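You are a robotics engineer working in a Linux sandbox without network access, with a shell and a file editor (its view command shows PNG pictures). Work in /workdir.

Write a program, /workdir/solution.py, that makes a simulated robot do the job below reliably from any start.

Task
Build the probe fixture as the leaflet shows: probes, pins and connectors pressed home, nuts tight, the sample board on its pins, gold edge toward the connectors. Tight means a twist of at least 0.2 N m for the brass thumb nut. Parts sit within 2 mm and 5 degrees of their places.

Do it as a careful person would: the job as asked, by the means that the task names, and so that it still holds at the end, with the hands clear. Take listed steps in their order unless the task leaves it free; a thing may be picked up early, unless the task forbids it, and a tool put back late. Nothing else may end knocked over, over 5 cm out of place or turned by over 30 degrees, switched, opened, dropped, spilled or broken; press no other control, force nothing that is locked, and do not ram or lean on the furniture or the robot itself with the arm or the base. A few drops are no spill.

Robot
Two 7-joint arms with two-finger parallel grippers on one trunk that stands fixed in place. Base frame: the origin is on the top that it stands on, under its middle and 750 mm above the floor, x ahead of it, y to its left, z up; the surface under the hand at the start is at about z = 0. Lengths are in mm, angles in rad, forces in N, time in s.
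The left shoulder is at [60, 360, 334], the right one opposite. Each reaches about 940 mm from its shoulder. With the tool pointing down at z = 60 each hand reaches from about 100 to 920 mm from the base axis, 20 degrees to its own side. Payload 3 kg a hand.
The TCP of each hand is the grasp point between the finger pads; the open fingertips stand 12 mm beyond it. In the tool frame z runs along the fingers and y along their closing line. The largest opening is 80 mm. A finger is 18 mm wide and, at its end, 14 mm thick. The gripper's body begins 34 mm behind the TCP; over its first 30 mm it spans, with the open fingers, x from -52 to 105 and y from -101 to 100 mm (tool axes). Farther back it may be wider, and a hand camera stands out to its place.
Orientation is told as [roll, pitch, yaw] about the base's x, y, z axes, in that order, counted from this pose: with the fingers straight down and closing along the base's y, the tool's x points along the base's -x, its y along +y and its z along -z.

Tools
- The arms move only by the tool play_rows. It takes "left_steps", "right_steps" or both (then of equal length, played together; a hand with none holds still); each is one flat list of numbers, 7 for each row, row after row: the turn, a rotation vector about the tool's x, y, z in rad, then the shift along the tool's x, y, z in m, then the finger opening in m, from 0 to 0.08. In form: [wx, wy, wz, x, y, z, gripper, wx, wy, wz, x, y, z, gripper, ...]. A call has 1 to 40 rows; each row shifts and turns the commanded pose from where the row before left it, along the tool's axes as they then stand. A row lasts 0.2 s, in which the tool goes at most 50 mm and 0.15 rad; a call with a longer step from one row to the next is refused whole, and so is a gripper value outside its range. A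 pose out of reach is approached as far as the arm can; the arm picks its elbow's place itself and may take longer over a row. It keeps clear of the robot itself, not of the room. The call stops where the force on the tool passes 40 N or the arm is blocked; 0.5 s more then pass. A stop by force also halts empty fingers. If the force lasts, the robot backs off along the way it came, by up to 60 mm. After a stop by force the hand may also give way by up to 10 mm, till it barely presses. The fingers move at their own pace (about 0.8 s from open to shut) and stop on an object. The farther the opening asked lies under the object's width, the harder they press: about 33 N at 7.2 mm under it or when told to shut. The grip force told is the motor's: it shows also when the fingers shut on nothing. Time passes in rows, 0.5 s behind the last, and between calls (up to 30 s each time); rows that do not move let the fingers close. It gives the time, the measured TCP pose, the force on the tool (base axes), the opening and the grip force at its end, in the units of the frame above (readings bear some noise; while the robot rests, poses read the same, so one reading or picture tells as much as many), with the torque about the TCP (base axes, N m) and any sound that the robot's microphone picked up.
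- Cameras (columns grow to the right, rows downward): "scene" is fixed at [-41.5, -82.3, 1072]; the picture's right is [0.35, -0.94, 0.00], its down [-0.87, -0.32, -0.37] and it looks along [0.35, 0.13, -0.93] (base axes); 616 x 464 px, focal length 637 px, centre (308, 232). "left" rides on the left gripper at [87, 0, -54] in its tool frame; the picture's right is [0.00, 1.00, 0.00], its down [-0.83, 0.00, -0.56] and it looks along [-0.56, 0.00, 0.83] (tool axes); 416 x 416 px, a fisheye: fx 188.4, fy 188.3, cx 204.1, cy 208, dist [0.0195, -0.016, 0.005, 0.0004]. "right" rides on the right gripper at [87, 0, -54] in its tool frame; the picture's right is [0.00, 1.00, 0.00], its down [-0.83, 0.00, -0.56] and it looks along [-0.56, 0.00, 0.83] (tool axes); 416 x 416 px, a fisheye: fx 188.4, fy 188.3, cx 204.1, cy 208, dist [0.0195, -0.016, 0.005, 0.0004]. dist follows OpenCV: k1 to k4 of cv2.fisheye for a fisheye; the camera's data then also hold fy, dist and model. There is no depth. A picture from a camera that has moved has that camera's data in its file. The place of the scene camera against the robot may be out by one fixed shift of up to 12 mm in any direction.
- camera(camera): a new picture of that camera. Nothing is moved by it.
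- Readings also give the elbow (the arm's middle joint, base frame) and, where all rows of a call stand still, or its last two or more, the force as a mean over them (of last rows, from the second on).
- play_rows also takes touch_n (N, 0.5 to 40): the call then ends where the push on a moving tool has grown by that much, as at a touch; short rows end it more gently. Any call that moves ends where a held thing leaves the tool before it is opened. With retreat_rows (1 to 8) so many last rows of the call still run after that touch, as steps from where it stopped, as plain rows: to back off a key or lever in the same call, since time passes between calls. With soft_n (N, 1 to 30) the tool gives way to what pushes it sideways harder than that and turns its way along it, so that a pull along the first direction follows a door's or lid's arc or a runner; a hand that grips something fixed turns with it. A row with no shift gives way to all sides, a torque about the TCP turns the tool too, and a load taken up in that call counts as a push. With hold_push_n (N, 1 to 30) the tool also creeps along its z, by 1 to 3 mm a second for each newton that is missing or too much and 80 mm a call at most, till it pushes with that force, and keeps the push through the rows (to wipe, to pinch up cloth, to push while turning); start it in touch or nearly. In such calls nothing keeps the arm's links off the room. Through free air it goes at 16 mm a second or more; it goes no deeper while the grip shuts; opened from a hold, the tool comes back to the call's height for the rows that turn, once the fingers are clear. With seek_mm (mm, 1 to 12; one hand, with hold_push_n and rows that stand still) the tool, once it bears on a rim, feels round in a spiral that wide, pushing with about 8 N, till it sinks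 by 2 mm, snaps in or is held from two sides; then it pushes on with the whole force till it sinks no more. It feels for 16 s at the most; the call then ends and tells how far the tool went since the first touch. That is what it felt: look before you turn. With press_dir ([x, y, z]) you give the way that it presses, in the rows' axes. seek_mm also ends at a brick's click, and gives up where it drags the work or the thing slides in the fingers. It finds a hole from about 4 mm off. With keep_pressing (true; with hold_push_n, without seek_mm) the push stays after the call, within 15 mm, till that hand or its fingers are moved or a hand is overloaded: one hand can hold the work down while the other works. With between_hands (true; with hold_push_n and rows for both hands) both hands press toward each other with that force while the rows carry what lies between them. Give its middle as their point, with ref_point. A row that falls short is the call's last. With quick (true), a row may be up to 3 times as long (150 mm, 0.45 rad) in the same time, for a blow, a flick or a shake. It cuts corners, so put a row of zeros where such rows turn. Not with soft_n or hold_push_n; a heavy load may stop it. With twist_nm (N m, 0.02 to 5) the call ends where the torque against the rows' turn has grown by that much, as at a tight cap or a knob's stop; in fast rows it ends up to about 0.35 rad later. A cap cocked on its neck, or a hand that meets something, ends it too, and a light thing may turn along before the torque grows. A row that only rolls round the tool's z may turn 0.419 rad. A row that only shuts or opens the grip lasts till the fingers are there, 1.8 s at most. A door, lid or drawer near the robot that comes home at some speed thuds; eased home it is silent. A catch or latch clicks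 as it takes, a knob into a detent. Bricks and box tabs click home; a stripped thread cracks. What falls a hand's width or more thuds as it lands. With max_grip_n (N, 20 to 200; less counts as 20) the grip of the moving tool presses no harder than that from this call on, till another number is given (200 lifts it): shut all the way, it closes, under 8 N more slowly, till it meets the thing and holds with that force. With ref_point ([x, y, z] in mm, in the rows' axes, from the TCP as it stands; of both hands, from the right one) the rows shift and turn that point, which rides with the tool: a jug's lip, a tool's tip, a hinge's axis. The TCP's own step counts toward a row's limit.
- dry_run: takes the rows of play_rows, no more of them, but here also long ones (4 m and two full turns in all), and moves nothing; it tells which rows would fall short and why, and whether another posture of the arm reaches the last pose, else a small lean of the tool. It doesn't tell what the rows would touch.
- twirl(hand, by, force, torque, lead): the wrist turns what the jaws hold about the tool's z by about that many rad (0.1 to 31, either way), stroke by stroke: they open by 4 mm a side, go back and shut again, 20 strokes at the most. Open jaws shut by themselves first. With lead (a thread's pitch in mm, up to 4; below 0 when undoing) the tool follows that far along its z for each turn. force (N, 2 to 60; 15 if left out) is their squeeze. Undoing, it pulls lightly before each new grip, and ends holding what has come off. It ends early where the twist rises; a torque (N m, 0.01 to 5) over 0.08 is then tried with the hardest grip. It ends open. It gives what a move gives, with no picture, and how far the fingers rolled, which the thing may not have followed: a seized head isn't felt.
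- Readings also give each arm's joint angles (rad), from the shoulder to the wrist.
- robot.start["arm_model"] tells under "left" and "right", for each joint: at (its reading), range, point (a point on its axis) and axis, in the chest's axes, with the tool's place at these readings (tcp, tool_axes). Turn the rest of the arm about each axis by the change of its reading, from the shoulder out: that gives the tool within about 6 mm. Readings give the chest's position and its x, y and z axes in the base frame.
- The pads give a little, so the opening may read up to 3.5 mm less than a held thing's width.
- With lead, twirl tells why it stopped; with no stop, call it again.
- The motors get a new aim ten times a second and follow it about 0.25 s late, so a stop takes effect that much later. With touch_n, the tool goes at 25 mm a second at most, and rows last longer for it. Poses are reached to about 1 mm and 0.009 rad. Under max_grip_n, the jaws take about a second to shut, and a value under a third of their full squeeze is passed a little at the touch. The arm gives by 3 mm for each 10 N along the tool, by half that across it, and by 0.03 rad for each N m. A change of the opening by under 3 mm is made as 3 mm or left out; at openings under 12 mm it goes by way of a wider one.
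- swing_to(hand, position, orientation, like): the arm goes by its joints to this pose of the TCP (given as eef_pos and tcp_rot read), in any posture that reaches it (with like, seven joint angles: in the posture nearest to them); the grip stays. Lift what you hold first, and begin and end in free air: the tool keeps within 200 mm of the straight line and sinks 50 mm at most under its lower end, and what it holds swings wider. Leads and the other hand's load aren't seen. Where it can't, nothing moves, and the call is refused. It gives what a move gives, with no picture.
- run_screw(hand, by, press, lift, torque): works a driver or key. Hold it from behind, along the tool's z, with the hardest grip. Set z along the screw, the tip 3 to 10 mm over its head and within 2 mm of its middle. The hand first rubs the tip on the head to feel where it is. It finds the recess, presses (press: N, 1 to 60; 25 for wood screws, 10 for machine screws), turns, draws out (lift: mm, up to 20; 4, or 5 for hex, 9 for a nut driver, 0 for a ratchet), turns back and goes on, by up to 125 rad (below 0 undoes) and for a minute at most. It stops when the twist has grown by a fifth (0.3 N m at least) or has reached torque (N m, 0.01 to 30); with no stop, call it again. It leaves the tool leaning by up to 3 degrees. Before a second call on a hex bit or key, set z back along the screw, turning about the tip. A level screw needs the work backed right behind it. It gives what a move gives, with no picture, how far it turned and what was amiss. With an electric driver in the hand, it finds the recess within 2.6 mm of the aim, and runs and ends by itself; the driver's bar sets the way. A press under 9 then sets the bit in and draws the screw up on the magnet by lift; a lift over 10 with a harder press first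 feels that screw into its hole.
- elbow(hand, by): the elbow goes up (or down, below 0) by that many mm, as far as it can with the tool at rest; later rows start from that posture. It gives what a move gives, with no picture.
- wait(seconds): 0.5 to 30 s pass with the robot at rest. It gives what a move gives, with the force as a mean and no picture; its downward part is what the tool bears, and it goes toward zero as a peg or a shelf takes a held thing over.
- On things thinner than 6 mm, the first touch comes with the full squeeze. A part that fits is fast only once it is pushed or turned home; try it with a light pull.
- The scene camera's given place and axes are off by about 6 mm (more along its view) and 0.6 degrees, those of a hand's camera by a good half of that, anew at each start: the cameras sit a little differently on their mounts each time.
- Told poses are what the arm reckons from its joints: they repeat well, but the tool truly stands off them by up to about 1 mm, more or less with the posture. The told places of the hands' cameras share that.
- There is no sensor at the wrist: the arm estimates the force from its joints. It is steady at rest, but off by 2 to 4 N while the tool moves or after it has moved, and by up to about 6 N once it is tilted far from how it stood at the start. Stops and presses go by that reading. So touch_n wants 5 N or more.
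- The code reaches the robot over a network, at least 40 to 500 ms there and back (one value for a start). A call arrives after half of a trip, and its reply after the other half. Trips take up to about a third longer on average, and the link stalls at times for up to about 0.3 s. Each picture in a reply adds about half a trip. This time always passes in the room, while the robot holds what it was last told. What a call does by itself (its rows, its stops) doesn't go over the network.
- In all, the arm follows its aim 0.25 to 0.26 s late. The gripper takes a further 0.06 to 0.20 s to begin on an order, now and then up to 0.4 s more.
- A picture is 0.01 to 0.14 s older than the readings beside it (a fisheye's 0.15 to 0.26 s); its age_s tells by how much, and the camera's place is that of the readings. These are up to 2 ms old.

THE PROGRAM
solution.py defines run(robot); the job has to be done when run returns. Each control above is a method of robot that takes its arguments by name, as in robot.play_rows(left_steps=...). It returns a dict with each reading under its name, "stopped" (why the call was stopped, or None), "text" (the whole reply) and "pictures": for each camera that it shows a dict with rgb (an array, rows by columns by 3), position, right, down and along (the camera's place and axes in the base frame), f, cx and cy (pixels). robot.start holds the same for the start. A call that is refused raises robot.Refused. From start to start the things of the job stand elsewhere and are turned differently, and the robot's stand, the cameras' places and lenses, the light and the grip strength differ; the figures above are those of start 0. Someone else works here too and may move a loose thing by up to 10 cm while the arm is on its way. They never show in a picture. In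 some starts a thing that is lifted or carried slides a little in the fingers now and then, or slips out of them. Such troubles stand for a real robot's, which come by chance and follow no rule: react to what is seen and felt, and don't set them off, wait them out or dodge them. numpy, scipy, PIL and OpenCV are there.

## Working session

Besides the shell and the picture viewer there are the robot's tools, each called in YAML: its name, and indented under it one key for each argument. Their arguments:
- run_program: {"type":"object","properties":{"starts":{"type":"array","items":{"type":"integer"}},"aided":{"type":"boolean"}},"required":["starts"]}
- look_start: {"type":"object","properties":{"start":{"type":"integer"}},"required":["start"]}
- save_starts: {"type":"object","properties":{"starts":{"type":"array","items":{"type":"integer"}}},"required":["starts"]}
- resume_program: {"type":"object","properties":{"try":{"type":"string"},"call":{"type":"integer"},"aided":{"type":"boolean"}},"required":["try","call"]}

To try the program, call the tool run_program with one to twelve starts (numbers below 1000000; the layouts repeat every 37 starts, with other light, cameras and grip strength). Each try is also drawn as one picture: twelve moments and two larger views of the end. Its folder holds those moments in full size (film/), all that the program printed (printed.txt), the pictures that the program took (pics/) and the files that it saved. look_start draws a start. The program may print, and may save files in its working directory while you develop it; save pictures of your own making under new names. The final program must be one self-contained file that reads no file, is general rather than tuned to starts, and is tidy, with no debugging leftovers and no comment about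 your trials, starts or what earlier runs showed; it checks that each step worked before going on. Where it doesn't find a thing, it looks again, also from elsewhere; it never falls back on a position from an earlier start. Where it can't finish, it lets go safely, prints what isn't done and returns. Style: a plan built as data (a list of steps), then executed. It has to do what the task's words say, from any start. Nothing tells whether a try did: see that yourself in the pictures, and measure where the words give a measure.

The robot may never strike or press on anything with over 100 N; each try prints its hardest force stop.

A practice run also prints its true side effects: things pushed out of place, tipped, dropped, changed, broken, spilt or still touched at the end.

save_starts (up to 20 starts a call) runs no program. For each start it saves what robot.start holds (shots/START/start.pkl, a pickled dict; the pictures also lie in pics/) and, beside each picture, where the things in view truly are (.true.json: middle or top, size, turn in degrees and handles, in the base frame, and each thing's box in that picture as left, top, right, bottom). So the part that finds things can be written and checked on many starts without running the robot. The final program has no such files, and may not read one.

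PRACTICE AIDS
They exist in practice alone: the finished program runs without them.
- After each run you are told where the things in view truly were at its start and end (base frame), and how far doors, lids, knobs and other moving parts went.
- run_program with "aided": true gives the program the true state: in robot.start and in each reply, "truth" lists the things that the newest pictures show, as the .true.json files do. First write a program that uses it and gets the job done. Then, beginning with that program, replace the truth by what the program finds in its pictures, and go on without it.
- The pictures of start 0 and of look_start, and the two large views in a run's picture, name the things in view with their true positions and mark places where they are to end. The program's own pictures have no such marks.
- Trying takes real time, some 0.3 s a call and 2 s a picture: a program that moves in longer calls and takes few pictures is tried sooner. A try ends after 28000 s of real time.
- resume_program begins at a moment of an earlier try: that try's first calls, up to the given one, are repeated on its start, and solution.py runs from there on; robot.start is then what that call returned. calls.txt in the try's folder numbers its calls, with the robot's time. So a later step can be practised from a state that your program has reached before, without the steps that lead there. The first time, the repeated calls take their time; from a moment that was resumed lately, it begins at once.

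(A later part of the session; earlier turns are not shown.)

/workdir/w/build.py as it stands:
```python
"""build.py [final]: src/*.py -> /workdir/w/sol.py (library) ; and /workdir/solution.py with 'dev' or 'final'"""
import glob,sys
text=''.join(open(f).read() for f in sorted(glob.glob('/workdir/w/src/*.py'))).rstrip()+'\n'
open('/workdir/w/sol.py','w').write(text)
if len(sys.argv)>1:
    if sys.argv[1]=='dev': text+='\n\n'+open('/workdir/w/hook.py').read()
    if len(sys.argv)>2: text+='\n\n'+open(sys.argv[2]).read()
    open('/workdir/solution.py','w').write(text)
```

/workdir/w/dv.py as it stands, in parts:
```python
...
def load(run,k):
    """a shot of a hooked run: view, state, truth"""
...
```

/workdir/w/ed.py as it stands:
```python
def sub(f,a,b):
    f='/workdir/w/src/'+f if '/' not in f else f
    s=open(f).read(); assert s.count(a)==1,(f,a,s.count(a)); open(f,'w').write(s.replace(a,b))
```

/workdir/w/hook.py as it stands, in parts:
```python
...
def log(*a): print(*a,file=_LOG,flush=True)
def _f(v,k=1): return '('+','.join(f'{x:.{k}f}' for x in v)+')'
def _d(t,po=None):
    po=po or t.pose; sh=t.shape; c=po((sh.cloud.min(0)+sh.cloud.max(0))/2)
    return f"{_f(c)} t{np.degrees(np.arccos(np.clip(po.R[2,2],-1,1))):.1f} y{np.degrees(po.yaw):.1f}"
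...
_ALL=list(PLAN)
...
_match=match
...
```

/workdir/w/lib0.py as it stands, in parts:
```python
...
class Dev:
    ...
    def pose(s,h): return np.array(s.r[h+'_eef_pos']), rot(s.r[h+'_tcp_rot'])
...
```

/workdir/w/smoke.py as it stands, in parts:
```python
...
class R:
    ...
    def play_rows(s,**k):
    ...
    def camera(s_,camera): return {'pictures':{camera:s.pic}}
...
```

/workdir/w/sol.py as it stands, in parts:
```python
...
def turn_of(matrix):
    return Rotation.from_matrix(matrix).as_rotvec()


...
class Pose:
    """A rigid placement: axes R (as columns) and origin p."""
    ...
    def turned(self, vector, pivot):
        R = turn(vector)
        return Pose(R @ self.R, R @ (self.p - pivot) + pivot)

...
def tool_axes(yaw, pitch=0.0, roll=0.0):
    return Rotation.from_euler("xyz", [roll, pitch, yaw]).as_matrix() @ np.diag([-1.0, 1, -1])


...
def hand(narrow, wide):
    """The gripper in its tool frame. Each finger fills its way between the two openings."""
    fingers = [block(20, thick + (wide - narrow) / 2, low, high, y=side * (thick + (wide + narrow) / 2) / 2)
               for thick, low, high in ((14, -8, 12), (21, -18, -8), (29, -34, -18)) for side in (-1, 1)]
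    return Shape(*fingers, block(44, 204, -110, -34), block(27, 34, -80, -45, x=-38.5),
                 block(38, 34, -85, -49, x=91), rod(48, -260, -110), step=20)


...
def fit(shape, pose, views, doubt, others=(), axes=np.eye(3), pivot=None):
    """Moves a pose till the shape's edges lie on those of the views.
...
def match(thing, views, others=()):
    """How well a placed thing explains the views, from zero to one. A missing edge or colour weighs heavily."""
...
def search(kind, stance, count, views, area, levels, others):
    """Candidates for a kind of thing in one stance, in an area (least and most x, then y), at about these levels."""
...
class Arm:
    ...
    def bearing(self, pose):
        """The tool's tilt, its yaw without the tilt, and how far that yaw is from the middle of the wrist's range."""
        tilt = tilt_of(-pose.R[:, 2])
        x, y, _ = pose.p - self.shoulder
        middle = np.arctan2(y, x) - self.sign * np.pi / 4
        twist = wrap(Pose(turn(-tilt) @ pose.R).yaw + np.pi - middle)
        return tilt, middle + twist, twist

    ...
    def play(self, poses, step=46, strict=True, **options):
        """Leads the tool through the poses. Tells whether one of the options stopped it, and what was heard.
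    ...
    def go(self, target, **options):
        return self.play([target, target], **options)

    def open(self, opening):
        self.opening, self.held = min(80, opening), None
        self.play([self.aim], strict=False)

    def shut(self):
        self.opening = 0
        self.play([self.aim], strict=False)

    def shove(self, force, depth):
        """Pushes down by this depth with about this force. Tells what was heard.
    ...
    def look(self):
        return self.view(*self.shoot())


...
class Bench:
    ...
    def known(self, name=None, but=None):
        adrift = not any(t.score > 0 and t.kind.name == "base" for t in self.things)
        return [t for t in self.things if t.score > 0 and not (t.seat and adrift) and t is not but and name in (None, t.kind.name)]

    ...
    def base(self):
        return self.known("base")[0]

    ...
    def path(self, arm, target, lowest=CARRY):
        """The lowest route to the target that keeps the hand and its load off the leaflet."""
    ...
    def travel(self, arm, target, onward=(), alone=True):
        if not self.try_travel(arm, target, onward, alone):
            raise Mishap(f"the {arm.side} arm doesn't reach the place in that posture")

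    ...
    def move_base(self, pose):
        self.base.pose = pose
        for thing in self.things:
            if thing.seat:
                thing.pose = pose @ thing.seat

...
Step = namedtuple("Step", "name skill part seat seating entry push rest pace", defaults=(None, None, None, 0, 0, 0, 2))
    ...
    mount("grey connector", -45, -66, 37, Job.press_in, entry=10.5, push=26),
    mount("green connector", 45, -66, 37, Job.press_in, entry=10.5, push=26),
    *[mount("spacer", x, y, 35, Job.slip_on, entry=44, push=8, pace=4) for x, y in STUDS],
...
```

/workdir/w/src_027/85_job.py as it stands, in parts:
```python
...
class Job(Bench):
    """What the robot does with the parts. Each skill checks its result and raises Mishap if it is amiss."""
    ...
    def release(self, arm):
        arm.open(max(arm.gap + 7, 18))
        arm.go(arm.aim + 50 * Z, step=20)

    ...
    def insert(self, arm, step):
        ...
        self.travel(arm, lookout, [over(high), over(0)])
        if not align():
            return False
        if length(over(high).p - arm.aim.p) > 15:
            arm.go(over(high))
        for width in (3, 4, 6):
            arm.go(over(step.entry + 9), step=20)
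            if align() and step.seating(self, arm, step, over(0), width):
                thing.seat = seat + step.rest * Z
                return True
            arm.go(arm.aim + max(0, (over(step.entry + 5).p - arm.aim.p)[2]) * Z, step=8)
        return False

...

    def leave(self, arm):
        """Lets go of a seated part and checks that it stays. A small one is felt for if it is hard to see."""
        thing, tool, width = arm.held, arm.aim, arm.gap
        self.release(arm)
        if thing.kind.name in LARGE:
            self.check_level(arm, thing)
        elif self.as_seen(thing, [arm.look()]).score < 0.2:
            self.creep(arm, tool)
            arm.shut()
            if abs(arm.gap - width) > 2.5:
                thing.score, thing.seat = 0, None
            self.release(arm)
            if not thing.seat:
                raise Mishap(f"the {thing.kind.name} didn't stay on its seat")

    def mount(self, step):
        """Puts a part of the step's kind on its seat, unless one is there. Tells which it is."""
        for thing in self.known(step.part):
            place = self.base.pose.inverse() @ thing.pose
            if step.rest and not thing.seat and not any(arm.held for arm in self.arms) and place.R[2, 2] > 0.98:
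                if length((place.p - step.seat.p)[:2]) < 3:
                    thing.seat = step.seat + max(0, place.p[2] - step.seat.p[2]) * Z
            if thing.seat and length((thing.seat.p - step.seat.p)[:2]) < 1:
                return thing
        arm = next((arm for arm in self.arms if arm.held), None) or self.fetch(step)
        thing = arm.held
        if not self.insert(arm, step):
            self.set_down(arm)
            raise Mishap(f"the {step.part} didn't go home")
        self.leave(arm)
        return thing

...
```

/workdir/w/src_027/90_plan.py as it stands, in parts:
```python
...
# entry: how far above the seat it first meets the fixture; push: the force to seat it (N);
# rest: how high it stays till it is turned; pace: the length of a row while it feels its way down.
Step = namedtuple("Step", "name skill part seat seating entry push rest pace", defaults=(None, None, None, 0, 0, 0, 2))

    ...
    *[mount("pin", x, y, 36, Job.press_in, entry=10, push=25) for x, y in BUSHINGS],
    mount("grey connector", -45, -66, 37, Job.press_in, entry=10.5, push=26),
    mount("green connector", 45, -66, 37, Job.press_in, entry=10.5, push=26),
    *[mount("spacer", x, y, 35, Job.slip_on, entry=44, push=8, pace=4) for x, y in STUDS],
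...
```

```bash
cd /workdir/w && export OMP_NUM_THREADS=1 && cat > t65.py <<'EOF'
"""seated parts: true height and tilt, from the last shot that shows them"""
import glob,pickle,sys,os,numpy as np
for run in sorted(glob.glob('/workdir/runs/'+sys.argv[1])):
    fs=sorted(glob.glob(run+'/shots/*.pkl'),key=lambda f:int(os.path.basename(f)[:-4]))
    seen={}; base=None
    for f in fs[25:]:
        s=pickle.load(open(f,'rb'))
        for t in s['truth'] or []:
            if t['name']=='fixture base': base=t
        if not base: continue
        a=np.radians(base['yaw']); R=np.array([[np.cos(a),np.sin(a)],[-np.sin(a),np.cos(a)]])
        for t in s['truth'] or []:
            p=R@(np.array(t['centre'][:2])-base['centre'][:2])
            if abs(p[0])<110 and abs(p[1])<85 and t['centre'][2]<96 and t['name']!='fixture base':
                seen[(t['name'][:9],round(p[0]/14),round(p[1]/17))]=(t['centre'][2],t['tilt'],t['foot_top_z'],p)
    print(os.path.basename(run))
    for grp in (('red probe','blue prob'),('locating ',),('grey conn','green con'),('guide pla','green sam'),('brass thu',)):
        print('   ',' '.join(f"{k[0][:7]}:{v[2][0]:.0f}-{v[2][1]:.0f}t{v[1]}" for k,v in seen.items() if k[0] in grp))
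EOF
python3 t65.py '02[467]_*' | grep -v '^ *$'; python3 - <<'EOF'
import pickle
s=pickle.load(open('/workdir/runs/027_start17/shots/100.pkl','rb'))
for t in s['truth']:
    if 'conn' in t['name']: print(t)
EOF
```

```text
024_start10
    red pro:32-47t90 red pro:36-82t1 red pro:36-82t1
024_start12
    red pro:36-82t0 red pro:36-83t1 red pro:36-83t2 blue pr:36-82t0 blue pr:36-82t0 blue pr:36-83t1
    locatin:36-94t1 locatin:36-95t3
    grey co:37-65t1
    guide p:29-146t99 guide p:34-138t90 guide p:32-138t99
024_start2
    red pro:36-82t0 red pro:36-82t0 red pro:36-82t0 blue pr:36-82t1 blue pr:36-82t0 blue pr:36-82t2
    locatin:36-95t4
024_start20
    red pro:36-82t0 red pro:36-82t0 red pro:36-82t0 blue pr:36-82t0 blue pr:36-82t0 blue pr:36-82t1
    locatin:36-94t1
024_start24
    red pro:36-82t0 red pro:36-82t0 red pro:36-82t0 blue pr:36-82t0 blue pr:36-82t0 blue pr:36-82t0
    locatin:36-94t1 locatin:36-94t1
    grey co:37-65t0
    guide p:63-82t0 green s:83-101t1
024_start26
024_start3
    red pro:36-82t0 red pro:36-82t0 red pro:36-82t0 blue pr:36-82t0 blue pr:36-82t0 blue pr:36-82t0
    locatin:36-94t1 locatin:36-94t1
    grey co:37-66t1
024_start5
024_start6
    red pro:36-82t0 red pro:36-82t0 red pro:36-82t0 blue pr:36-82t0 blue pr:36-82t0 blue pr:36-82t0
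    locatin:36-94t0 locatin:36-94t1
    grey co:37-65t1
    guide p:63-82t0
024_start7
    red pro:36-82t0 red pro:36-82t0 red pro:36-82t0 blue pr:36-82t0 blue pr:36-82t0 blue pr:36-82t0
    locatin:36-94t0 locatin:36-94t1
    grey co:37-65t0
    guide p:63-82t0 green s:83-101t1
024_start8
    red pro:36-82t0 red pro:36-82t1 red pro:36-82t0 blue pr:36-82t0 blue pr:36-82t0 blue pr:36-82t1
    locatin:35-95t7
024_start9
    red pro:36-82t0 red pro:36-82t0 red pro:36-82t0 blue pr:36-82t0 blue pr:36-82t0 blue pr:36-82t0
    locatin:36-94t0 locatin:36-94t1
    grey co:37-68t4
    guide p:63-82t0 green s:83-101t0
026_start10
    red pro:36-82t0 red pro:36-82t0 red pro:36-82t0 blue pr:36-82t0 blue pr:36-82t0 blue pr:36-82t0
    locatin:36-94t0 locatin:36-94t0
    grey co:37-65t0
    guide p:63-82t0
026_start12
    red pro:36-82t0 red pro:36-82t0 red pro:36-82t0 blue pr:36-82t0 blue pr:36-82t0 blue pr:36-82t0
    locatin:36-94t0 locatin:36-94t1
    grey co:37-66t1
    guide p:63-82t0 green s:83-101t0
026_start2
    red pro:36-82t0 red pro:36-82t0 red pro:36-82t0 blue pr:36-82t0 blue pr:36-82t0 blue pr:36-82t0
    locatin:36-94t0 locatin:36-94t0
    grey co:37-65t0
    guide p:63-82t0
026_start20
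    red pro:36-82t0 red pro:36-82t0 red pro:36-82t0 blue pr:36-82t0 blue pr:36-82t0 blue pr:36-82t0
    locatin:36-94t0 locatin:36-94t0
    grey co:37-65t0
    guide p:63-82t0 green s:83-101t0
026_start23
    red pro:36-82t0 red pro:36-82t0 red pro:36-82t0 blue pr:36-82t0 blue pr:36-82t1 blue pr:36-82t0
    locatin:36-94t0 locatin:36-94t1
    grey co:37-65t0
026_start24
    red pro:36-82t0 red pro:36-82t0 red pro:36-82t0 blue pr:36-82t0 blue pr:33-46t90 blue pr:36-83t1 blue pr:36-82t1
    locatin:36-94t0
026_start26
    red pro:36-82t0 red pro:36-82t0 red pro:36-82t0 blue pr:36-82t0 blue pr:36-82t0 blue pr:36-82t0
    locatin:36-94t0 locatin:36-94t0
    grey co:37-65t0
    guide p:63-82t0
026_start3
    red pro:36-82t0 red pro:36-82t0 red pro:36-82t0 blue pr:36-82t0 blue pr:36-82t0 blue pr:36-82t0
    locatin:36-94t0 locatin:36-94t1
    grey co:37-65t0 green c:37-65t0
    guide p:63-82t0 green s:83-101t0
    brass t:69-84t0 brass t:69-84t0 brass t:69-84t0 brass t:69-84t0
026_start5
    red pro:36-82t0 red pro:36-82t0 red pro:36-82t0 blue pr:36-82t0 blue pr:36-82t0 blue pr:36-82t0
    locatin:36-94t0 locatin:36-94t0
    grey co:37-65t0
    guide p:63-82t0
026_start6
    red pro:36-82t0 red pro:36-82t0 red pro:36-82t0 blue pr:36-82t0 blue pr:36-82t0 blue pr:36-82t0
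    locatin:36-94t0 locatin:36-94t0
    grey co:37-65t0
    guide p:63-82t0 green s:83-101t0
026_start8
    red pro:36-82t0 red pro:36-82t0 red pro:36-82t0 blue pr:36-82t0 blue pr:36-82t0 blue pr:36-82t0
    locatin:36-94t0 locatin:36-94t0
    grey co:37-65t0
026_start9
    red pro:36-82t0 red pro:36-82t0 red pro:36-82t0 blue pr:36-82t0 blue pr:36-82t0 blue pr:36-82t0
    locatin:36-94t0 locatin:36-94t0
    grey co:37-65t0
    guide p:63-82t0 green s:83-101t0
027_start10
    red pro:36-82t0 red pro:36-82t0 red pro:36-82t0 blue pr:36-82t0 blue pr:36-82t0 blue pr:36-82t0
    locatin:36-94t0 locatin:36-94t0
    grey co:37-65t0
    guide p:63-82t0 green s:83-101t0
027_start17
    red pro:36-82t0 red pro:36-82t0 red pro:36-82t0 blue pr:36-82t0 blue pr:36-82t0 blue pr:36-82t0
    locatin:36-94t0 locatin:36-94t0
    grey co:37-65t0 green c:37-69t7
    guide p:63-82t0
027_start2
    red pro:36-82t0 red pro:36-82t0 red pro:36-82t0 blue pr:36-82t0 blue pr:36-82t0 blue pr:36-82t0
    locatin:36-94t0 locatin:36-94t0
    grey co:37-67t3
    guide p:63-82t0 green s:83-101t0
027_start23
    red pro:36-82t0 red pro:36-82t0 red pro:36-82t0 blue pr:36-82t0 blue pr:36-82t0 blue pr:36-82t0
    locatin:36-94t1 locatin:37-95t1
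    grey co:37-65t0
    guide p:63-82t0 green s:83-101t1
027_start26
    red pro:36-82t0 red pro:36-82t0 red pro:36-82t0 blue pr:36-82t0 blue pr:36-82t0 blue pr:36-82t0
    locatin:36-94t0 locatin:36-94t1
    grey co:37-65t0
    guide p:63-82t0 green s:83-101t0
027_start40
    red pro:36-82t0 red pro:36-82t0 red pro:36-82t0 blue pr:36-82t0 blue pr:36-82t0 blue pr:36-82t0
    locatin:36-94t1 locatin:36-94t1
    grey co:37-65t0
    guide p:63-82t0 green s:83-101t1
027_start5
    red pro:36-82t0 red pro:36-82t0 red pro:36-82t0 blue pr:36-82t0 blue pr:36-82t0 blue pr:36-82t0
    locatin:36-94t1 locatin:36-94t1
    grey co:37-65t0
    guide p:63-82t0 green s:82-101t1
027_start8
    red pro:36-82t0 red pro:36-82t0 red pro:36-82t0 blue pr:36-82t0 blue pr:36-82t0 blue pr:36-82t0
    locatin:36-94t1 locatin:36-94t1
    grey co:37-65t0
    guide p:63-82t0 green s:82-101t1
{'name': 'grey connector', 'centre': [295.0, 110.0, 51.0], 'size': [44.0, 13.0, 28.0], 'yaw': 83.0, 'tilt': 0, 'foot_top_z': [37.0, 65.0]}
```

```bash
cd /workdir/w && export OMP_NUM_THREADS=1 && cat > t66.py <<'EOF'
"""connector/pin insertions: heights and results"""
import glob,re,os,sys,numpy as np
steps=[int(a) for a in sys.argv[2:]]
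for run in sorted(glob.glob('/workdir/runs/'+sys.argv[1])):
    if not os.path.exists(run+'/log.txt'): continue
    k=-1; out={}
    for l in open(run+'/log.txt'):
        m=re.match(r'== STEP (\d+)',l)
        if m: k=int(m[1]); continue
        if k not in steps: continue
        o=out.setdefault(k,[])
        if l.startswith('WAY'): o.append('['+' '.join(re.findall(r'\| (\w) c\S+ g\S+ (w\d+) (t\d+)',l)[-1])+']' if 'RELAY' not in l else '[relay]')
        m=re.search(r'tcp in part \(([-\d.]+),([-\d.]+),([-\d.]+)\)',l)
        if m: home=(37 if k>8 else 36)+float(m[3]); hx=float(m[1]); last=l
        m=re.search(r"\d+r (\{.*?\}) \(([-\d.]+),([-\d.]+),([-\d.]+)\) \((\S+)\) F \((\S+)\)",l)
        if m and 'home' in dir():
            z=float(m[4])-home; p=np.array([float(m[2]),float(m[3])])
            if "'touch_n': 6" in m[1] and 'o1' in l+'' and ' g0 ' not in l or ("'touch_n': 6" in m[1] and ' g0 ' not in l): o.append(f'.{z:.1f}'); p0=p; r0=np.array(eval(m[5]))
            elif 'seek' in m[1]: o.append(f"SEEK{z:.1f}d{np.round(p-p0,1)}r{np.round(np.array(eval(m[5]))-r0,2)[:2]}{'*' if 'snap' in l else ''}")
            elif re.search(r"'touch_n': (21|29|30)",m[1]): o.append(f"shove{z:.1f}F({m[6]})d{np.round(p-p0,1)}{'*' if 'snap' in l else ''}{'!' if 'STOP' in l else ''} x{hx}")
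    for k,o in out.items(): print(os.path.basename(run)[1:].replace('start',''),k,' '.join(o))
EOF
python3 t66.py '02[467]_*' 9 10
```

```text
24_12 9 [l w13 t0] .9.6
24_12 10 [l w13 t0] .7.4
24_24 9 [l w13 t0] .7.1
24_24 10 [l w13 t0] .8.2 SEEK0.2d[-1.9  1.1]r[ 0.03 -0.02]*
24_3 9 [l w13 t0] .7.1
24_3 10 [r w13 t0] .7.7
24_6 9 [r w13 t0] .8.5
24_6 10 [r w13 t0] .8.1
24_7 9 [r w13 t0] [r w44 t0] .6.6
24_7 10 [r w13 t0] .7.3
24_9 9 [r w13 t0] .-40.0 .-40.0 [r w13 t0] .-39.8 .-39.8 [r w13 t0] .-39.2 .-39.2 [r w13 t0] .-39.6 .-39.6 [l w13 t15] .6.7 SEEK0.1d[-0.1 -0.9]r[0. 0.]*
24_9 10 [relay] .-50.0 .-50.2 [l w13 t0] .-51.4 .-40.3 .-40.3 [r w13 t0] .7.3
26_10 9 [relay] .-46.9 .-46.9 [r w44 t15] .8.4 shove8.2F(1,-2,0)d[0.5 0.2]! x-0.1 SEEK0.3d[-0.9  1.4]r[-0.    0.01]*
26_10 10 [r w13 t0] .8.7 shove0.2F(3,-3,15)d[0.6 0. ]* x0.3
26_12 9 [l w13 t0] .9.0 shove0.7F(-2,0,20)d[ 0.3 -0.2]* x12.5
26_12 10 [l w13 t0] .7.3 shove0.5F(-1,1,22)d[0. 0.]* x-0.9
26_2 9 [r w13 t0] .9.1 shove1.7F(0,-1,22)d[ 0.  -0.1]* x-0.1
26_2 10 [r w13 t0] .7.4 shove0.6F(0,-0,22)d[-0.2 -0.5]* x-0.6
26_20 9 [r w13 t0] .8.3 shove0.2F(-0,-1,19)d[-0.1 -1.3]* x0.3
26_20 10 [r w34 t15] .7.6 shove7.5F(-1,-0,1)d[0.1 1.1]! x0.1 SEEK7.6d[-0.5 -1.9]r[0.01 0.  ] .7.5 shove7.5F(-0,1,2)d[-0.1  0.7]! x0.0 SEEK7.7d[-0.6 -1.8]r[ 0.01 -0.01] .7.7 shove7.6F(-2,-1,4)d[-0.5 -1.2]! x0.1 SEEK-0.3d[ 2.  -0.1]r[ 0.   -0.02]*
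26_23 9 [l w13 t0] .7.5 shove-0.4F(-0,2,26)d[ 0.2 -0.5]* x-1.7
26_23 10 [r w13 t0]
26_26 9 [l w13 t0] .7.6 shove0.6F(-2,0,20)d[0.  0.3]* x13.9
26_26 10 [r w13 t0] .7.1 shove1.0F(1,-0,3)d[-0.6  0.3]*! x0.3
26_3 9 [l w13 t0] .1.6 shove1.6F(-2,-0,-1)d[-0.5  0.4]! x-0.9 SEEK0.9d[-2.8  1.9]r[-0.01  0.02] .1.6 shove1.3F(-4,1,6)d[-1.5  0.6]! x-1.3 SEEK1.4d[-1.8  0.9]r[ 0.   -0.01] .8.4 shove8.5F(-0,1,2)d[-1.  -0.1]! x-1.4 SEEK1.9d[-1.  -1.8]r[-0.02 -0.04] .-36.4 .-36.4 [r w13 t0] .8.9 shove0.8F(-2,-4,20)d[ 0.2 -0.3]* x-0.2
26_3 10 [r w13 t0] .8.8 shove0.6F(-1,-2,22)d[-0.7  0.1]* x-0.2
26_5 9 [r w13 t0] .7.9 shove0.8F(-3,1,20)d[-0.2 -0.3]* x0.6
26_5 10 [relay] .-48.0 .-48.0 [r w13 t0] [relay] .-47.7 [r w13 t0] .8.4 shove0.6F(-3,-2,20)d[-0.6  0.4]* x-0.0
26_6 9 [r w13 t0] .8.8 shove0.5F(-1,-1,15)d[-0.4  0. ]* x12.6
26_6 10 [r w34 t0] .6.9 shove0.1F(-2,3,14)d[-0.3 -0.1]* x-0.0
26_8 9 [r w13 t0] .7.9 shove0.8F(-4,-2,21)d[-0.1 -0.3]* x13.3
26_8 10 [r w13 t0] .7.4 shove0.4F(-1,0,19)d[-0.1 -0.2]* x8.0
26_9 9 [r w44 t15] [l w44 t15] .7.5 shove-0.6F(-7,1,28)d[ 1.2 -0.2]* x-0.1
26_9 10 [relay] .-49.7 .-49.7 [l w13 t0] .7.7 shove-0.4F(-5,0,25)d[ 0.  -0.9]* x-0.3
27_10 9 [relay] .-47.0 .-47.0 [r w44 t15] .8.2 shove7.9F(1,0,0)d[-0.4 -1.5]! x0.0 SEEK-0.2d[-0.5  2.3]r[-0.01  0.  ]*
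27_10 10 [r w13 t0] .7.2 shove-0.1F(2,-0,15)d[ 0.2 -0.2]* x-0.7
27_17 9 [r w13 t0] .7.2 shove0.5F(-2,1,20)d[-0.4 -0.2]* x12.3
27_17 10 [r w13 t0] .8.1 shove4.8F(-1,5,24)d[0.5 2. ] x-1.4 SEEK0.0d[-0.5  2.1]r[-0.03 -0.08]*
27_2 9 [r w13 t30] .8.0 shove1.0F(-1,-2,22)d[-0.1 -1.8]* x14.2
27_2 10 [r w13 t0] .7.6 shove0.6F(1,0,20)d[ 0.1 -0.5]* x-1.3
27_23 9 [l w13 t0] .6.8 shove0.5F(-2,2,26)d[ 0.  -0.4]* x-1.2
27_23 10 [r w13 t0] .7.4 shove0.6F(-1,-1,24)d[-0.4  0.1]* x-0.9
27_26 9 [l w13 t0] .8.0 shove0.4F(-1,2,20)d[-0.8  0.1]* x14.2
27_26 10 [r w13 t0] .7.3 shove0.7F(0,-1,3)d[-0.2  0.1]*! x7.3
27_40 9 [l w13 t0] .7.5 shove0.6F(8,-4,21)d[ 2.7 -1.6] x11.0 SEEK0.8d[ 1.5 -1.7]r[ 0.02 -0.01] .7.3 shove0.2F(5,-0,23)d[-0.1  0.5]* x10.8
27_40 10 [r w13 t0] .8.4 shove7.7F(-0,-6,5)d[-0.1  0.9]! x-0.8 SEEK8.1d[ 2.4 -4.4]r[ 0.   -0.01] .7.5 shove4.5F(-6,-1,26)d[-2.5  0.5] x-1.4 SEEK-0.9d[-2.5 -0.3]r[-0.04 -0.11]*
27_5 9 [r w13 t0] .8.2 shove0.5F(-3,-2,20)d[-0.7  0.2]* x-0.0
27_5 10 [relay] .-48.0 [relay] .-45.2 .-45.2 [r w13 t0] .-20.9 .-20.9 [l w13 t30] .6.6 shove-1.2F(-4,1,3)d[ 0.6 -0.1]*! x1.2
27_8 9 [r w13 t0] .7.1 shove0.5F(-2,-1,17)d[-0.3 -0.1]* x0.9
27_8 10 [r w13 t0] .7.2 shove0.5F(-2,1,20)d[-0.2 -0.4]* x8.3
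```

```bash
cd /workdir/w && cat > extra.py <<'EOF'
def _truth(job,name='green connector'):
    r=job.arms[0].robot.camera(camera='scene')
    log('TRUTH',[(t['centre'],t['tilt'],t['foot_top_z'],t['yaw']) for t in r['truth'] if t['name'] in (name,'fixture base')])
def _exp(job):
    arm=job.arms[0]; c=job.known('green connector')[0]
    for rise in (0,2):
        for tilt in (0,0.12,-0.12):
            v=arm.look() if not rise and not tilt else v
            po=c.pose.turned(tilt*c.pose.R[:,1],c.pose.p)+rise*Z
            po=fit(c.shape,po,[v],[0.03,0.06,0.02,0.5,0.5,2],job.known(but=c))
            log('fit',rise,tilt,_d(c,po),_f(turn_of(c.pose.R.T@po.R),3),round(_match(replace(c,pose=po),[v],job.known(but=c)),2))
    _truth(job)
    arm.opening=6
    top=Pose(tool_axes(c.pose.yaw-np.pi/2),c.pose((0,0,28+12)))
    job.travel(arm,top+20*Z)
    for f in (10,18,26,34):
        arm.go(top+8*Z,step=10)
        arm.go(top+-2*Z,step=2,touch_n=6)
        log(arm.play([arm.aim]*8,hold_push_n=min(f,30))[1][-200:])
        arm.go(top+60*Z,step=20)
        arm.look(); 
        log('TRUTH',[(t['centre'],t['tilt'],t['foot_top_z'],t['yaw']) for t in _ST['truth'] if t['name'] in ('green connector',)])
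        _truth(job)
_ALL[11]=Step('exp',_exp)
RESUME=('027_start17',11,12)
EOF
python3 build.py dev extra.py
```

```text
(no output)
```

resume_program:
  try: "027_start17"
  call: 319
  aided: true

```text
start 17: the program ran to its end; ended at 564 s after 30 calls; force stops 0; side effects: none; picture: runs/028_start17/film.png
truly, at the start (base frame, mm): fixture base middle [235.0, 163.0, 40.0], turned 83.0 degrees; white spacer middle [381.0, -10.0, 22.0], turned -90.0 degrees; white spacer middle [444.0, 10.0, 22.0], turned 20.0 degrees; white spacer middle [459.0, -206.0, 8.0], turned 26.0 degrees; white spacer middle [130.0, -160.0, 15.0], turned -65.0 degrees; guide plate middle [319.0, 471.0, 27.0], turned 4.0 degrees; green sample board middle [327.0, 360.0, 28.0], turned 4.0 degrees; red probe middle [243.0, -110.0, 32.0], turned -90.0 degrees; blue probe middle [243.0, -10.0, 32.0], turned -90.0 degrees; red probe middle [289.0, -110.0, 32.0], turned -90.0 degrees; blue probe middle [243.0, -60.0, 32.0], turned -90.0 degrees; blue probe middle [289.0, -60.0, 32.0], turned -90.0 degrees; red probe middle [289.0, -10.0, 32.0], turned -90.0 degrees; locating pin middle [243.0, -160.0, 38.0], turned -90.0 degrees; locating pin middle [289.0, -160.0, 38.0], turned -90.0 degrees; grey connector middle [402.0, -82.0, 21.0], turned 35.0 degrees
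truly, at the end (base frame, mm): fixture base middle [235.0, 163.0, 40.0], turned 83.0 degrees; white spacer middle [381.0, -10.0, 22.0], turned -90.0 degrees; white spacer middle [444.0, 10.0, 22.0], turned 20.0 degrees; white spacer middle [459.0, -206.0, 8.0], turned 26.0 degrees; white spacer middle [130.0, -160.0, 15.0], turned -65.0 degrees; guide plate middle [319.0, 471.0, 27.0], turned 4.0 degrees; green sample board middle [327.0, 360.0, 28.0], turned 4.0 degrees; red probe middle [202.0, 196.0, 59.0], turned -51.0 degrees; blue probe middle [232.0, 163.0, 59.0], turned -98.0 degrees; blue probe middle [195.0, 140.0, 59.0], turned -64.0 degrees; blue probe middle [198.0, 168.0, 59.0], turned -18.0 degrees; red probe middle [228.0, 136.0, 59.0], turned -124.0 degrees; locating pin middle [222.0, 221.0, 65.0], turned 174.0 degrees; locating pin middle [208.0, 110.0, 65.0], turned -36.0 degrees; grey connector middle [295.0, 110.0, 51.0], turned 83.0 degrees; green connector middle [306.0, 199.0, 51.0], turned -97.0 degrees
The fixture is built.
```

```bash
cd /workdir/w; cut -c1-250 /workdir/runs/028_start17/log.txt
```

```text
== STEP 11 exp after call 319 at 0s
  #320 0s camera right shot 0
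fit 0 0 (306.4,199.8,53.3) t0.5 y82.4 (-0.006,-0.006,-0.002) 0.6
fit 0 0.12 (306.6,201.4,52.7) t6.5 y82.3 (-0.006,0.113,-0.003) 0.8
fit 0 -0.12 (306.3,197.8,50.0) t7.1 y82.4 (-0.011,-0.123,-0.001) 0.39
fit 2 0 (306.4,199.6,53.7) t0.5 y82.4 (-0.008,-0.005,-0.002) 0.6
fit 2 0.12 (306.6,201.3,52.9) t6.4 y82.3 (-0.006,0.112,-0.003) 0.79
fit 2 -0.12 (306.2,198.2,54.9) t7.1 y82.4 (-0.009,-0.123,-0.002) 0.52
  #321 0s camera scene shot 1
TRUTH [([235.0, 163.0, 40.0], 0, [0.0, 79.0], 83.0), ([306.0, 200.0, 53.0], 7, [37.0, 69.0], -97.0)]
  #323 526s r 20r  (306.7,199.9,97.4) (-0.01,-0.00,-0.13) F (-1,-0,-0) Mz0.24 o6.2 g0 q7 1.26 q3 -0.05 
  #324 527s r 3r  (306.5,199.7,85.2) (-0.01,-0.00,-0.13) F (-0,-1,0) Mz0.21 o6.2 g0 q7 1.26 q3 -0.05 
  #325 529s r 7r {'touch_n': 6} (306.4,199.5,80.5) (-0.01,-0.00,-0.13) F (-2,-1,0) Mz0.28 o6.2 g0 q7 1.26 q3 -0.05 STOP stopped in row 6 (right hand): the force on the tool changed
  #326 531s r 8r {'hold_push_n': 10} (306.8,199.2,78.0) (-0.01,0.00,-0.13) F (-5,-7,10) Mz0.44 o7.4 g3 q7 1.26 q3 -0.05 
150.0, -137.1, 556.1]
right joints allow a turn about the tool's z of: [1.222, -5.585]
chest position: [-0.1, -0.1, 334.1]
chest axes: [[1.0, 0.0, 0.0001], [0.0, 1.0, 0.0001], [-0.0001, -0.0001, 1.0]]
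  #327 532s r 4r  (306.3,198.9,132.4) (0.01,-0.00,-0.13) F (0,-0,-2) Mz0.19 o6.2 g0 q7 1.26 q3 -0.05 
  #328 532s camera right shot 1
TRUTH [([306.0, 200.0, 52.0], 1, [37.0, 66.0], -97.0)]
  #329 532s camera scene shot 2
TRUTH [([235.0, 163.0, 40.0], 0, [0.0, 79.0], 83.0), ([306.0, 200.0, 52.0], 1, [37.0, 66.0], -97.0)]
  #330 534s r 6r  (306.4,200.2,84.6) (0.01,-0.00,-0.13) F (-1,-1,1) Mz0.33 o6.2 g0 q7 1.26 q3 -0.04 
  #331 536s r 6r {'touch_n': 6} (306.2,200.0,78.1) (0.01,-0.00,-0.13) F (0,-1,2) Mz0.37 o6.2 g0 q7 1.26 q3 -0.04 STOP stopped in row 6 (right hand): the force on the tool changed
  #332 538s r 8r {'hold_push_n': 18} (306.2,200.4,77.4) (0.00,-0.00,-0.13) F (-3,-8,18) Mz0.32 o7.0 g3 q7 1.26 q3 -0.04 
150.9, -137.9, 555.1]
right joints allow a turn about the tool's z of: [1.222, -5.585]
chest position: [-0.2, -0.1, 334.1]
chest axes: [[1.0, 0.0, 0.0002], [0.0, 1.0, 0.0001], [-0.0002, -0.0001, 1.0]]
  #333 540s r 4r  (306.5,198.9,128.9) (0.01,-0.00,-0.13) F (-1,1,1) Mz0.10 o6.2 g0 q7 1.27 q3 -0.04 
  #334 540s camera right shot 2
TRUTH [([306.0, 199.0, 51.0], 0, [37.0, 65.0], -97.0)]
  #335 540s camera scene shot 3
TRUTH [([235.0, 163.0, 40.0], 0, [0.0, 79.0], 83.0), ([306.0, 199.0, 51.0], 0, [37.0, 65.0], -97.0)]
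  #336 542s r 6r  (306.7,199.7,85.2) (0.01,-0.00,-0.13) F (-1,-1,0) Mz0.32 o6.2 g0 q7 1.26 q3 -0.04 
  #337 544s r 7r {'touch_n': 6} (306.6,200.1,77.5) (0.01,-0.00,-0.13) F (-1,-2,0) Mz0.30 o6.2 g0 q7 1.26 q3 -0.03 STOP stopped in row 7 (right hand): the force on the tool changed
  #338 546s r 8r {'hold_push_n': 26} (307.0,200.4,77.1) (0.00,-0.00,-0.13) F (-5,-11,27) Mz0.28 o7.4 g4 q7 1.26 q3 -0.03 
152.0, -137.9, 555.0]
right joints allow a turn about the tool's z of: [1.222, -5.585]
chest position: [-0.2, -0.2, 334.1]
chest axes: [[1.0, 0.0, 0.0003], [0.0, 1.0, 0.0002], [-0.0003, -0.0002, 1.0]]
  #339 548s r 5r  (306.1,199.0,124.4) (0.00,0.00,-0.13) F (0,-2,1) Mz0.08 o6.2 g0 q7 1.27 q3 -0.03 
  #340 548s camera right shot 3
TRUTH [([306.0, 199.0, 51.0], 0, [37.0, 65.0], -97.0)]
  #341 548s camera scene shot 4
TRUTH [([235.0, 163.0, 40.0], 0, [0.0, 79.0], 83.0), ([306.0, 199.0, 51.0], 0, [37.0, 65.0], -97.0)]
  #342 550s r 6r  (306.4,199.4,84.3) (0.00,0.00,-0.13) F (-1,-2,0) Mz0.11 o6.2 g0 q7 1.27 q3 -0.03 
  #343 552s r 6r {'touch_n': 6} (306.6,199.1,77.4) (0.00,0.00,-0.13) F (-0,-1,1) Mz0.32 o6.2 g0 q7 1.27 q3 -0.03 STOP stopped in row 6 (right hand): the force on the tool changed
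  #344 554s r 8r {'hold_push_n': 30} (306.8,199.4,77.2) (-0.00,0.00,-0.13) F (-6,-14,31) Mz0.33 o6.6 g1 q7 1.26 q3 -0.02 
152.9, -139.1, 555.0]
right joints allow a turn about the tool's z of: [1.222, -5.585]
chest position: [-0.2, -0.2, 334.1]
chest axes: [[1.0, 0.0, 0.0003], [0.0, 1.0, 0.0002], [-0.0003, -0.0002, 1.0]]
  #345 556s r 4r  (305.5,199.2,123.5) (0.00,0.00,-0.13) F (-0,1,-0) Mz-0.01 o6.2 g0 q7 1.27 q3 -0.03 
  #346 556s camera right shot 4
TRUTH [([306.0, 199.0, 51.0], 0, [37.0, 65.0], -97.0)]
  #347 556s camera scene shot 5
TRUTH [([235.0, 163.0, 40.0], 0, [0.0, 79.0], 83.0), ([306.0, 199.0, 51.0], 0, [37.0, 65.0], -97.0)]
  #349 564s r 34r  (259.1,-740.1,338.7) (0.00,-0.00,-0.01) F (-2,1,0) Mz0.17 o6.2 g0 q7 -0.45 q3 -1.08 
END at 564s, 349 calls, 5 shots, cpu 3 mem 134
```

```bash
cd /workdir/w && cat > e.py <<'EOF'
from ed import sub
sub('85_job.py','''    def leave(self, arm):
        """Lets go of a seated part and checks that it stays. A small one is felt for if it is hard to see."""
        thing, tool, width = arm.held, arm.aim, arm.gap
        self.release(arm)
''','''    def tamp(self, arm, thing, force):
        """Presses on the middle of a part's top with the shut fingers, which levels it if it went in cocked."""
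        above, opening, tips = arm.aim, arm.opening, hand(0, 0).cloud @ arm.aim.R.T
        top = thing.middle + thing.shape.halves[0][2] * Z
        tool = Pose(above.R, top - tips[tips[:, 2] < tips[:, 2].min() + 0.8].mean(0))
        arm.shut()
        arm.go(tool + 10 * Z, step=20)
        if arm.go(tool + -3 * Z, step=2, touch_n=6)[0]:
            arm.shove(force, max(0, arm.pose.p[2] - tool.p[2]))
        arm.go(above, step=20)
        arm.open(opening)

    def leave(self, arm, step):
        """Lets go of a seated part and checks that it stays. A small one is felt for if it is hard to see."""
        thing, tool, width = arm.held, arm.aim, arm.gap
        self.release(arm)
        if step.tamp:
            self.tamp(arm, thing, step.tamp)
''')
sub('85_job.py','        self.leave(arm)\n','        self.leave(arm, step)\n')
sub('85_job.py','''                thing.seat = seat + step.rest * Z
                return True''','''                thing.seat = seat + step.rest * Z
                self.move_base(self.base.pose)
                return True''')
sub('90_plan.py','''# rest: how high it stays till it is turned; pace: the length of a row while it feels its way down.
Step = namedtuple("Step", "name skill part seat seating entry push rest pace", defaults=(None, None, None, 0, 0, 0, 2))''',
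'''# tamp: the force with which it is then pressed level; rest: how high it stays till it is turned;
# pace: the length of a row while it feels its way down.
Step = namedtuple("Step", "name skill part seat seating entry push tamp rest pace", defaults=(None, None, None, 0, 0, 0, 0, 2))''')
sub('90_plan.py','''    mount("grey connector", -45, -66, 37, Job.press_in, entry=10.5, push=26),
    mount("green connector", 45, -66, 37, Job.press_in, entry=10.5, push=26),''',
'''    mount("grey connector", -45, -66, 37, Job.press_in, entry=10.5, push=26, tamp=18),
    mount("green connector", 45, -66, 37, Job.press_in, entry=10.5, push=26, tamp=18),''')
EOF
python3 e.py && cat > extra.py <<'EOF'
def _truth(job,name='green connector'):
    r=job.arms[0].robot.camera(camera='scene')
    log('TRUTH',[(t['centre'],t['tilt'],t['foot_top_z'],t['yaw']) for t in r['truth'] if t['name'] in (name,'fixture base')])
def _exp(job):
    arm=job.arms[0]; c=job.known('green connector')[0]; rb=arm.robot
    _truth(job)
    job.tamp(arm,c,18)
    _truth(job)
    arm.go(Pose(tool_axes(arm.bearing(arm.aim)[1],-0.5),arm.aim.p))
    job.tamp(arm,c,18)
    _truth(job)
    arm.go(Pose(tool_axes(arm.bearing(arm.aim)[1]),arm.aim.p+60*Z))
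    for wx in (0.002,0.005,0.009,0.012,0.016,0.019,0.022,0.028,0.035,0.045):
        for wz in (0.16,0.41):
            try: rb.play_rows(right_steps=[wx,0,wz,0,0,0,0.02,-wx,0,-wz,0,0,0,0.02]); log('ok',wx,wz)
            except rb.Refused: pass
_ALL[11]=Step('exp',_exp)
RESUME=('027_start17',11,12)
EOF
python3 build.py dev extra.py
```

```text
(no output)
```

resume_program:
  try: "027_start17"
  call: 319
  aided: true

```text
start 17: the program ran to its end; ended at 569 s after 39 calls; force stops 0; side effects: none; picture: runs/029_start17/film.png
truly, at the start (base frame, mm): fixture base middle [235.0, 163.0, 40.0], turned 83.0 degrees; white spacer middle [381.0, -10.0, 22.0], turned -90.0 degrees; white spacer middle [444.0, 10.0, 22.0], turned 20.0 degrees; white spacer middle [459.0, -206.0, 8.0], turned 26.0 degrees; white spacer middle [130.0, -160.0, 15.0], turned -65.0 degrees; guide plate middle [319.0, 471.0, 27.0], turned 4.0 degrees; green sample board middle [327.0, 360.0, 28.0], turned 4.0 degrees; red probe middle [243.0, -110.0, 32.0], turned -90.0 degrees; blue probe middle [243.0, -10.0, 32.0], turned -90.0 degrees; red probe middle [289.0, -110.0, 32.0], turned -90.0 degrees; blue probe middle [243.0, -60.0, 32.0], turned -90.0 degrees; blue probe middle [289.0, -60.0, 32.0], turned -90.0 degrees; red probe middle [289.0, -10.0, 32.0], turned -90.0 degrees; locating pin middle [243.0, -160.0, 38.0], turned -90.0 degrees; locating pin middle [289.0, -160.0, 38.0], turned -90.0 degrees; grey connector middle [402.0, -82.0, 21.0], turned 35.0 degrees
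truly, at the end (base frame, mm): fixture base middle [235.0, 163.0, 40.0], turned 83.0 degrees; white spacer middle [381.0, -10.0, 22.0], turned -90.0 degrees; white spacer middle [444.0, 10.0, 22.0], turned 20.0 degrees; white spacer middle [459.0, -206.0, 8.0], turned 26.0 degrees; white spacer middle [130.0, -160.0, 15.0], turned -65.0 degrees; guide plate middle [319.0, 471.0, 27.0], turned 4.0 degrees; green sample board middle [327.0, 360.0, 28.0], turned 4.0 degrees; red probe middle [202.0, 196.0, 59.0], turned -51.0 degrees; blue probe middle [232.0, 163.0, 59.0], turned -98.0 degrees; red probe middle [236.0, 191.0, 59.0], turned -19.0 degrees; blue probe middle [195.0, 140.0, 59.0], turned -64.0 degrees; blue probe middle [198.0, 168.0, 59.0], turned -18.0 degrees; red probe middle [228.0, 136.0, 59.0], turned -124.0 degrees; locating pin middle [222.0, 221.0, 65.0], turned 174.0 degrees; locating pin middle [208.0, 110.0, 65.0], turned -36.0 degrees; grey connector middle [295.0, 110.0, 51.0], turned 83.0 degrees
The fixture is built.
```

```bash
cd /workdir/w; cut -c1-200 /workdir/runs/029_start17/log.txt
```

```text
== STEP 11 exp after call 319 at 0s
  #320 0s camera scene shot 0
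TRUTH [([235.0, 163.0, 40.0], 0, [0.0, 79.0], 83.0), ([306.0, 200.0, 53.0], 7, [37.0, 69.0], -97.0)]
  #321 522s r 1r  (305.8,198.2,118.3) (0.01,0.02,1.44) F (-0,-1,-1) Mz0.22 o0.0 g22 q7 -0.20 q3 0.18 
  #322 523s r 3r  (306.8,199.2,86.8) (0.01,0.02,1.44) F (-2,0,0) Mz0.16 o0.0 g22 q7 -0.19 q3 0.17 
  #323 525s r 8r {'touch_n': 6} (307.4,199.7,80.4) (0.01,0.02,1.44) F (0,1,1) Mz0.31 o0.0 g21 q7 -0.19 q3 0.17 STOP stopped in row 6 (right hand): the force on the tool changed
  #324 527s r 10r {'touch_n': 22} (307.1,197.7,77.5) (0.00,0.02,1.44) F (-1,-8,17) Mz0.23 o0.0 g21 q7 -0.18 q3 0.17 
  #325 529s r 4r  (304.8,198.4,117.4) (-0.00,0.02,1.45) F (-1,-0,-0) Mz0.04 o0.0 g21 q7 -0.19 q3 0.19 
  #326 530s r 1r  (304.8,198.4,117.3) (-0.00,0.02,1.45) F (-1,-0,-1) Mz0.02 o19.1 g0 q7 -0.19 q3 0.19 
  #327 530s camera scene shot 0
TRUTH [([235.0, 163.0, 40.0], 0, [0.0, 79.0], 83.0), ([306.0, 200.0, 51.0], 1, [37.0, 65.0], -97.0)]
  #328 531s r 5r  (305.6,198.4,117.5) (-0.00,-0.50,1.45) F (-3,-2,0) Mz0.23 o19.1 g0 q7 -0.39 q3 0.41 
  #329 532s r 1r  (305.2,198.6,117.7) (-0.00,-0.50,1.45) F (-2,-1,0) Mz0.17 o0.0 g23 q7 -0.39 q3 0.41 
  #330 534s r 3r  (306.2,201.9,89.8) (-0.00,-0.49,1.45) F (-2,-2,-1) Mz0.10 o0.0 g22 q7 -0.39 q3 0.36 
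  #331 536s r 8r {'touch_n': 6} (306.5,202.3,80.3) (-0.00,-0.50,1.45) F (-1,-3,2) Mz0.31 o0.0 g23 q7 -0.39 q3 0.35 STOP stopped in row 8 (right hand): the force on the tool changed
  #332 538s r 7r {'touch_n': 22} (306.2,202.0,80.0) (-0.01,-0.50,1.45) F (0,-1,13) Mz0.31 o0.0 g23 q7 -0.39 q3 0.35 
  #333 539s r 4r  (305.1,198.3,117.9) (-0.00,-0.49,1.45) F (-2,-3,0) Mz0.00 o0.0 g22 q7 -0.38 q3 0.41 
  #334 540s r 1r  (305.1,198.3,117.9) (-0.00,-0.49,1.45) F (-2,-3,0) Mz0.01 o19.1 g0 q7 -0.38 q3 0.41 
  #335 540s camera scene shot 0
TRUTH [([235.0, 163.0, 40.0], 0, [0.0, 79.0], 83.0), ([306.0, 199.0, 51.0], 0, [37.0, 65.0], -97.0)]
  #336 542s r 5r  (305.3,197.7,177.8) (-0.00,-0.00,1.45) F (-1,-1,-1) Mz0.15 o19.1 g0 q7 -0.21 q3 0.25 
  #337 543s r 2r  (305.3,197.7,177.7) (-0.00,-0.01,1.45) F (-1,-2,0) Mz0.15 o19.1 g0 q7 -0.20 q3 0.25 
ok 0.002 0.16
  #338 544s r 2r  (305.5,197.7,177.7) (-0.00,-0.01,1.45) F (-1,-1,-0) Mz0.07 o19.1 g0 q7 -0.20 q3 0.26 
ok 0.002 0.41
  #339 545s r 2r  (305.1,198.1,177.6) (-0.00,-0.01,1.45) F (1,-1,-1) Mz0.17 o19.1 g0 q7 -0.20 q3 0.26 
ok 0.005 0.16
  #340 546s r 2r  (305.3,198.0,177.6) (0.00,0.00,1.45) F (-0,-0,-1) Mz0.13 o19.1 g0 q7 -0.20 q3 0.27 
ok 0.005 0.41
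  #341 547s r 2r  (304.4,198.3,177.4) (-0.00,-0.00,1.45) F (-2,-0,-1) Mz0.24 o19.1 g0 q7 -0.19 q3 0.27 
ok 0.009 0.16
  #342 548s r 2r  (304.9,198.0,177.7) (-0.00,-0.00,1.45) F (0,0,-1) Mz0.25 o19.1 g0 q7 -0.21 q3 0.24 
ok 0.009 0.41
  #343 549s r 2r  (304.9,198.3,177.9) (-0.00,-0.00,1.45) F (-1,-0,-0) Mz0.22 o19.1 g0 q7 -0.21 q3 0.24 
ok 0.012 0.16
  #344 550s r 2r  (304.8,198.4,177.8) (0.00,-0.00,1.45) F (-0,-1,-1) Mz0.23 o19.1 g0 q7 -0.21 q3 0.25 
ok 0.012 0.41
  #345 551s r 2r  (305.7,198.3,177.8) (0.00,-0.01,1.45) F (0,-0,-0) Mz0.10 o19.1 g0 q7 -0.21 q3 0.25 
ok 0.016 0.16
  #346 552s r 2r  (306.0,198.1,177.7) (-0.00,-0.01,1.45) F (-2,-1,1) Mz-0.10 o19.1 g0 q7 -0.20 q3 0.26 
ok 0.016 0.41
  #347 553s r 2r  (305.5,197.4,177.4) (0.00,-0.01,1.45) F (-0,-0,-0) Mz0.25 o19.1 g0 q7 -0.20 q3 0.26 
ok 0.019 0.16
  #348 554s r 2r  (305.5,197.3,177.8) (-0.00,-0.01,1.45) F (-1,1,0) Mz0.15 o19.1 g0 q7 -0.20 q3 0.27 
ok 0.019 0.41
  #349 555s r 2r  (306.0,197.6,177.6) (-0.00,-0.01,1.44) F (-1,1,0) Mz0.09 o19.1 g0 q7 -0.21 q3 0.23 
ok 0.022 0.16
  #350 556s r 2r  (305.3,198.0,177.6) (0.00,0.00,1.45) F (-1,0,1) Mz0.12 o19.1 g0 q7 -0.21 q3 0.24 
ok 0.022 0.41
  #351 557s r 2r  (304.9,198.4,177.5) (0.01,0.00,1.45) F (-1,-0,-1) Mz0.21 o19.1 g0 q7 -0.21 q3 0.25 
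ok 0.028 0.16
  #352 558s r 2r  (304.8,198.5,177.4) (-0.00,0.00,1.45) F (-1,-0,-0) Mz0.23 o19.1 g0 q7 -0.20 q3 0.25 
ok 0.028 0.41
  #353 559s r 2r  (305.5,198.1,177.1) (-0.00,0.00,1.45) F (0,-0,0) Mz0.18 o19.1 g0 q7 -0.20 q3 0.25 
ok 0.035 0.16
  #354 560s r 2r  (305.3,198.1,177.4) (-0.00,0.00,1.45) F (-0,-0,-0) Mz0.25 o19.1 g0 q7 -0.20 q3 0.26 
ok 0.035 0.41
  REFUSED play_rows row 1 steps farther than a row can; nothing moved
  #355 562s r 2r  (305.7,198.0,177.2) (0.00,-0.00,1.45) F (-0,-1,-0) Mz0.30 o19.1 g0 q7 -0.21 q3 0.23 
ok 0.045 0.41
  #357 569s r 34r  (261.9,-740.4,339.4) (0.00,0.00,0.00) F (-0,1,1) Mz0.26 o19.1 g0 q7 -0.74 q3 -0.82 
END at 569s, 357 calls, 0 shots, cpu 3 mem 105
```

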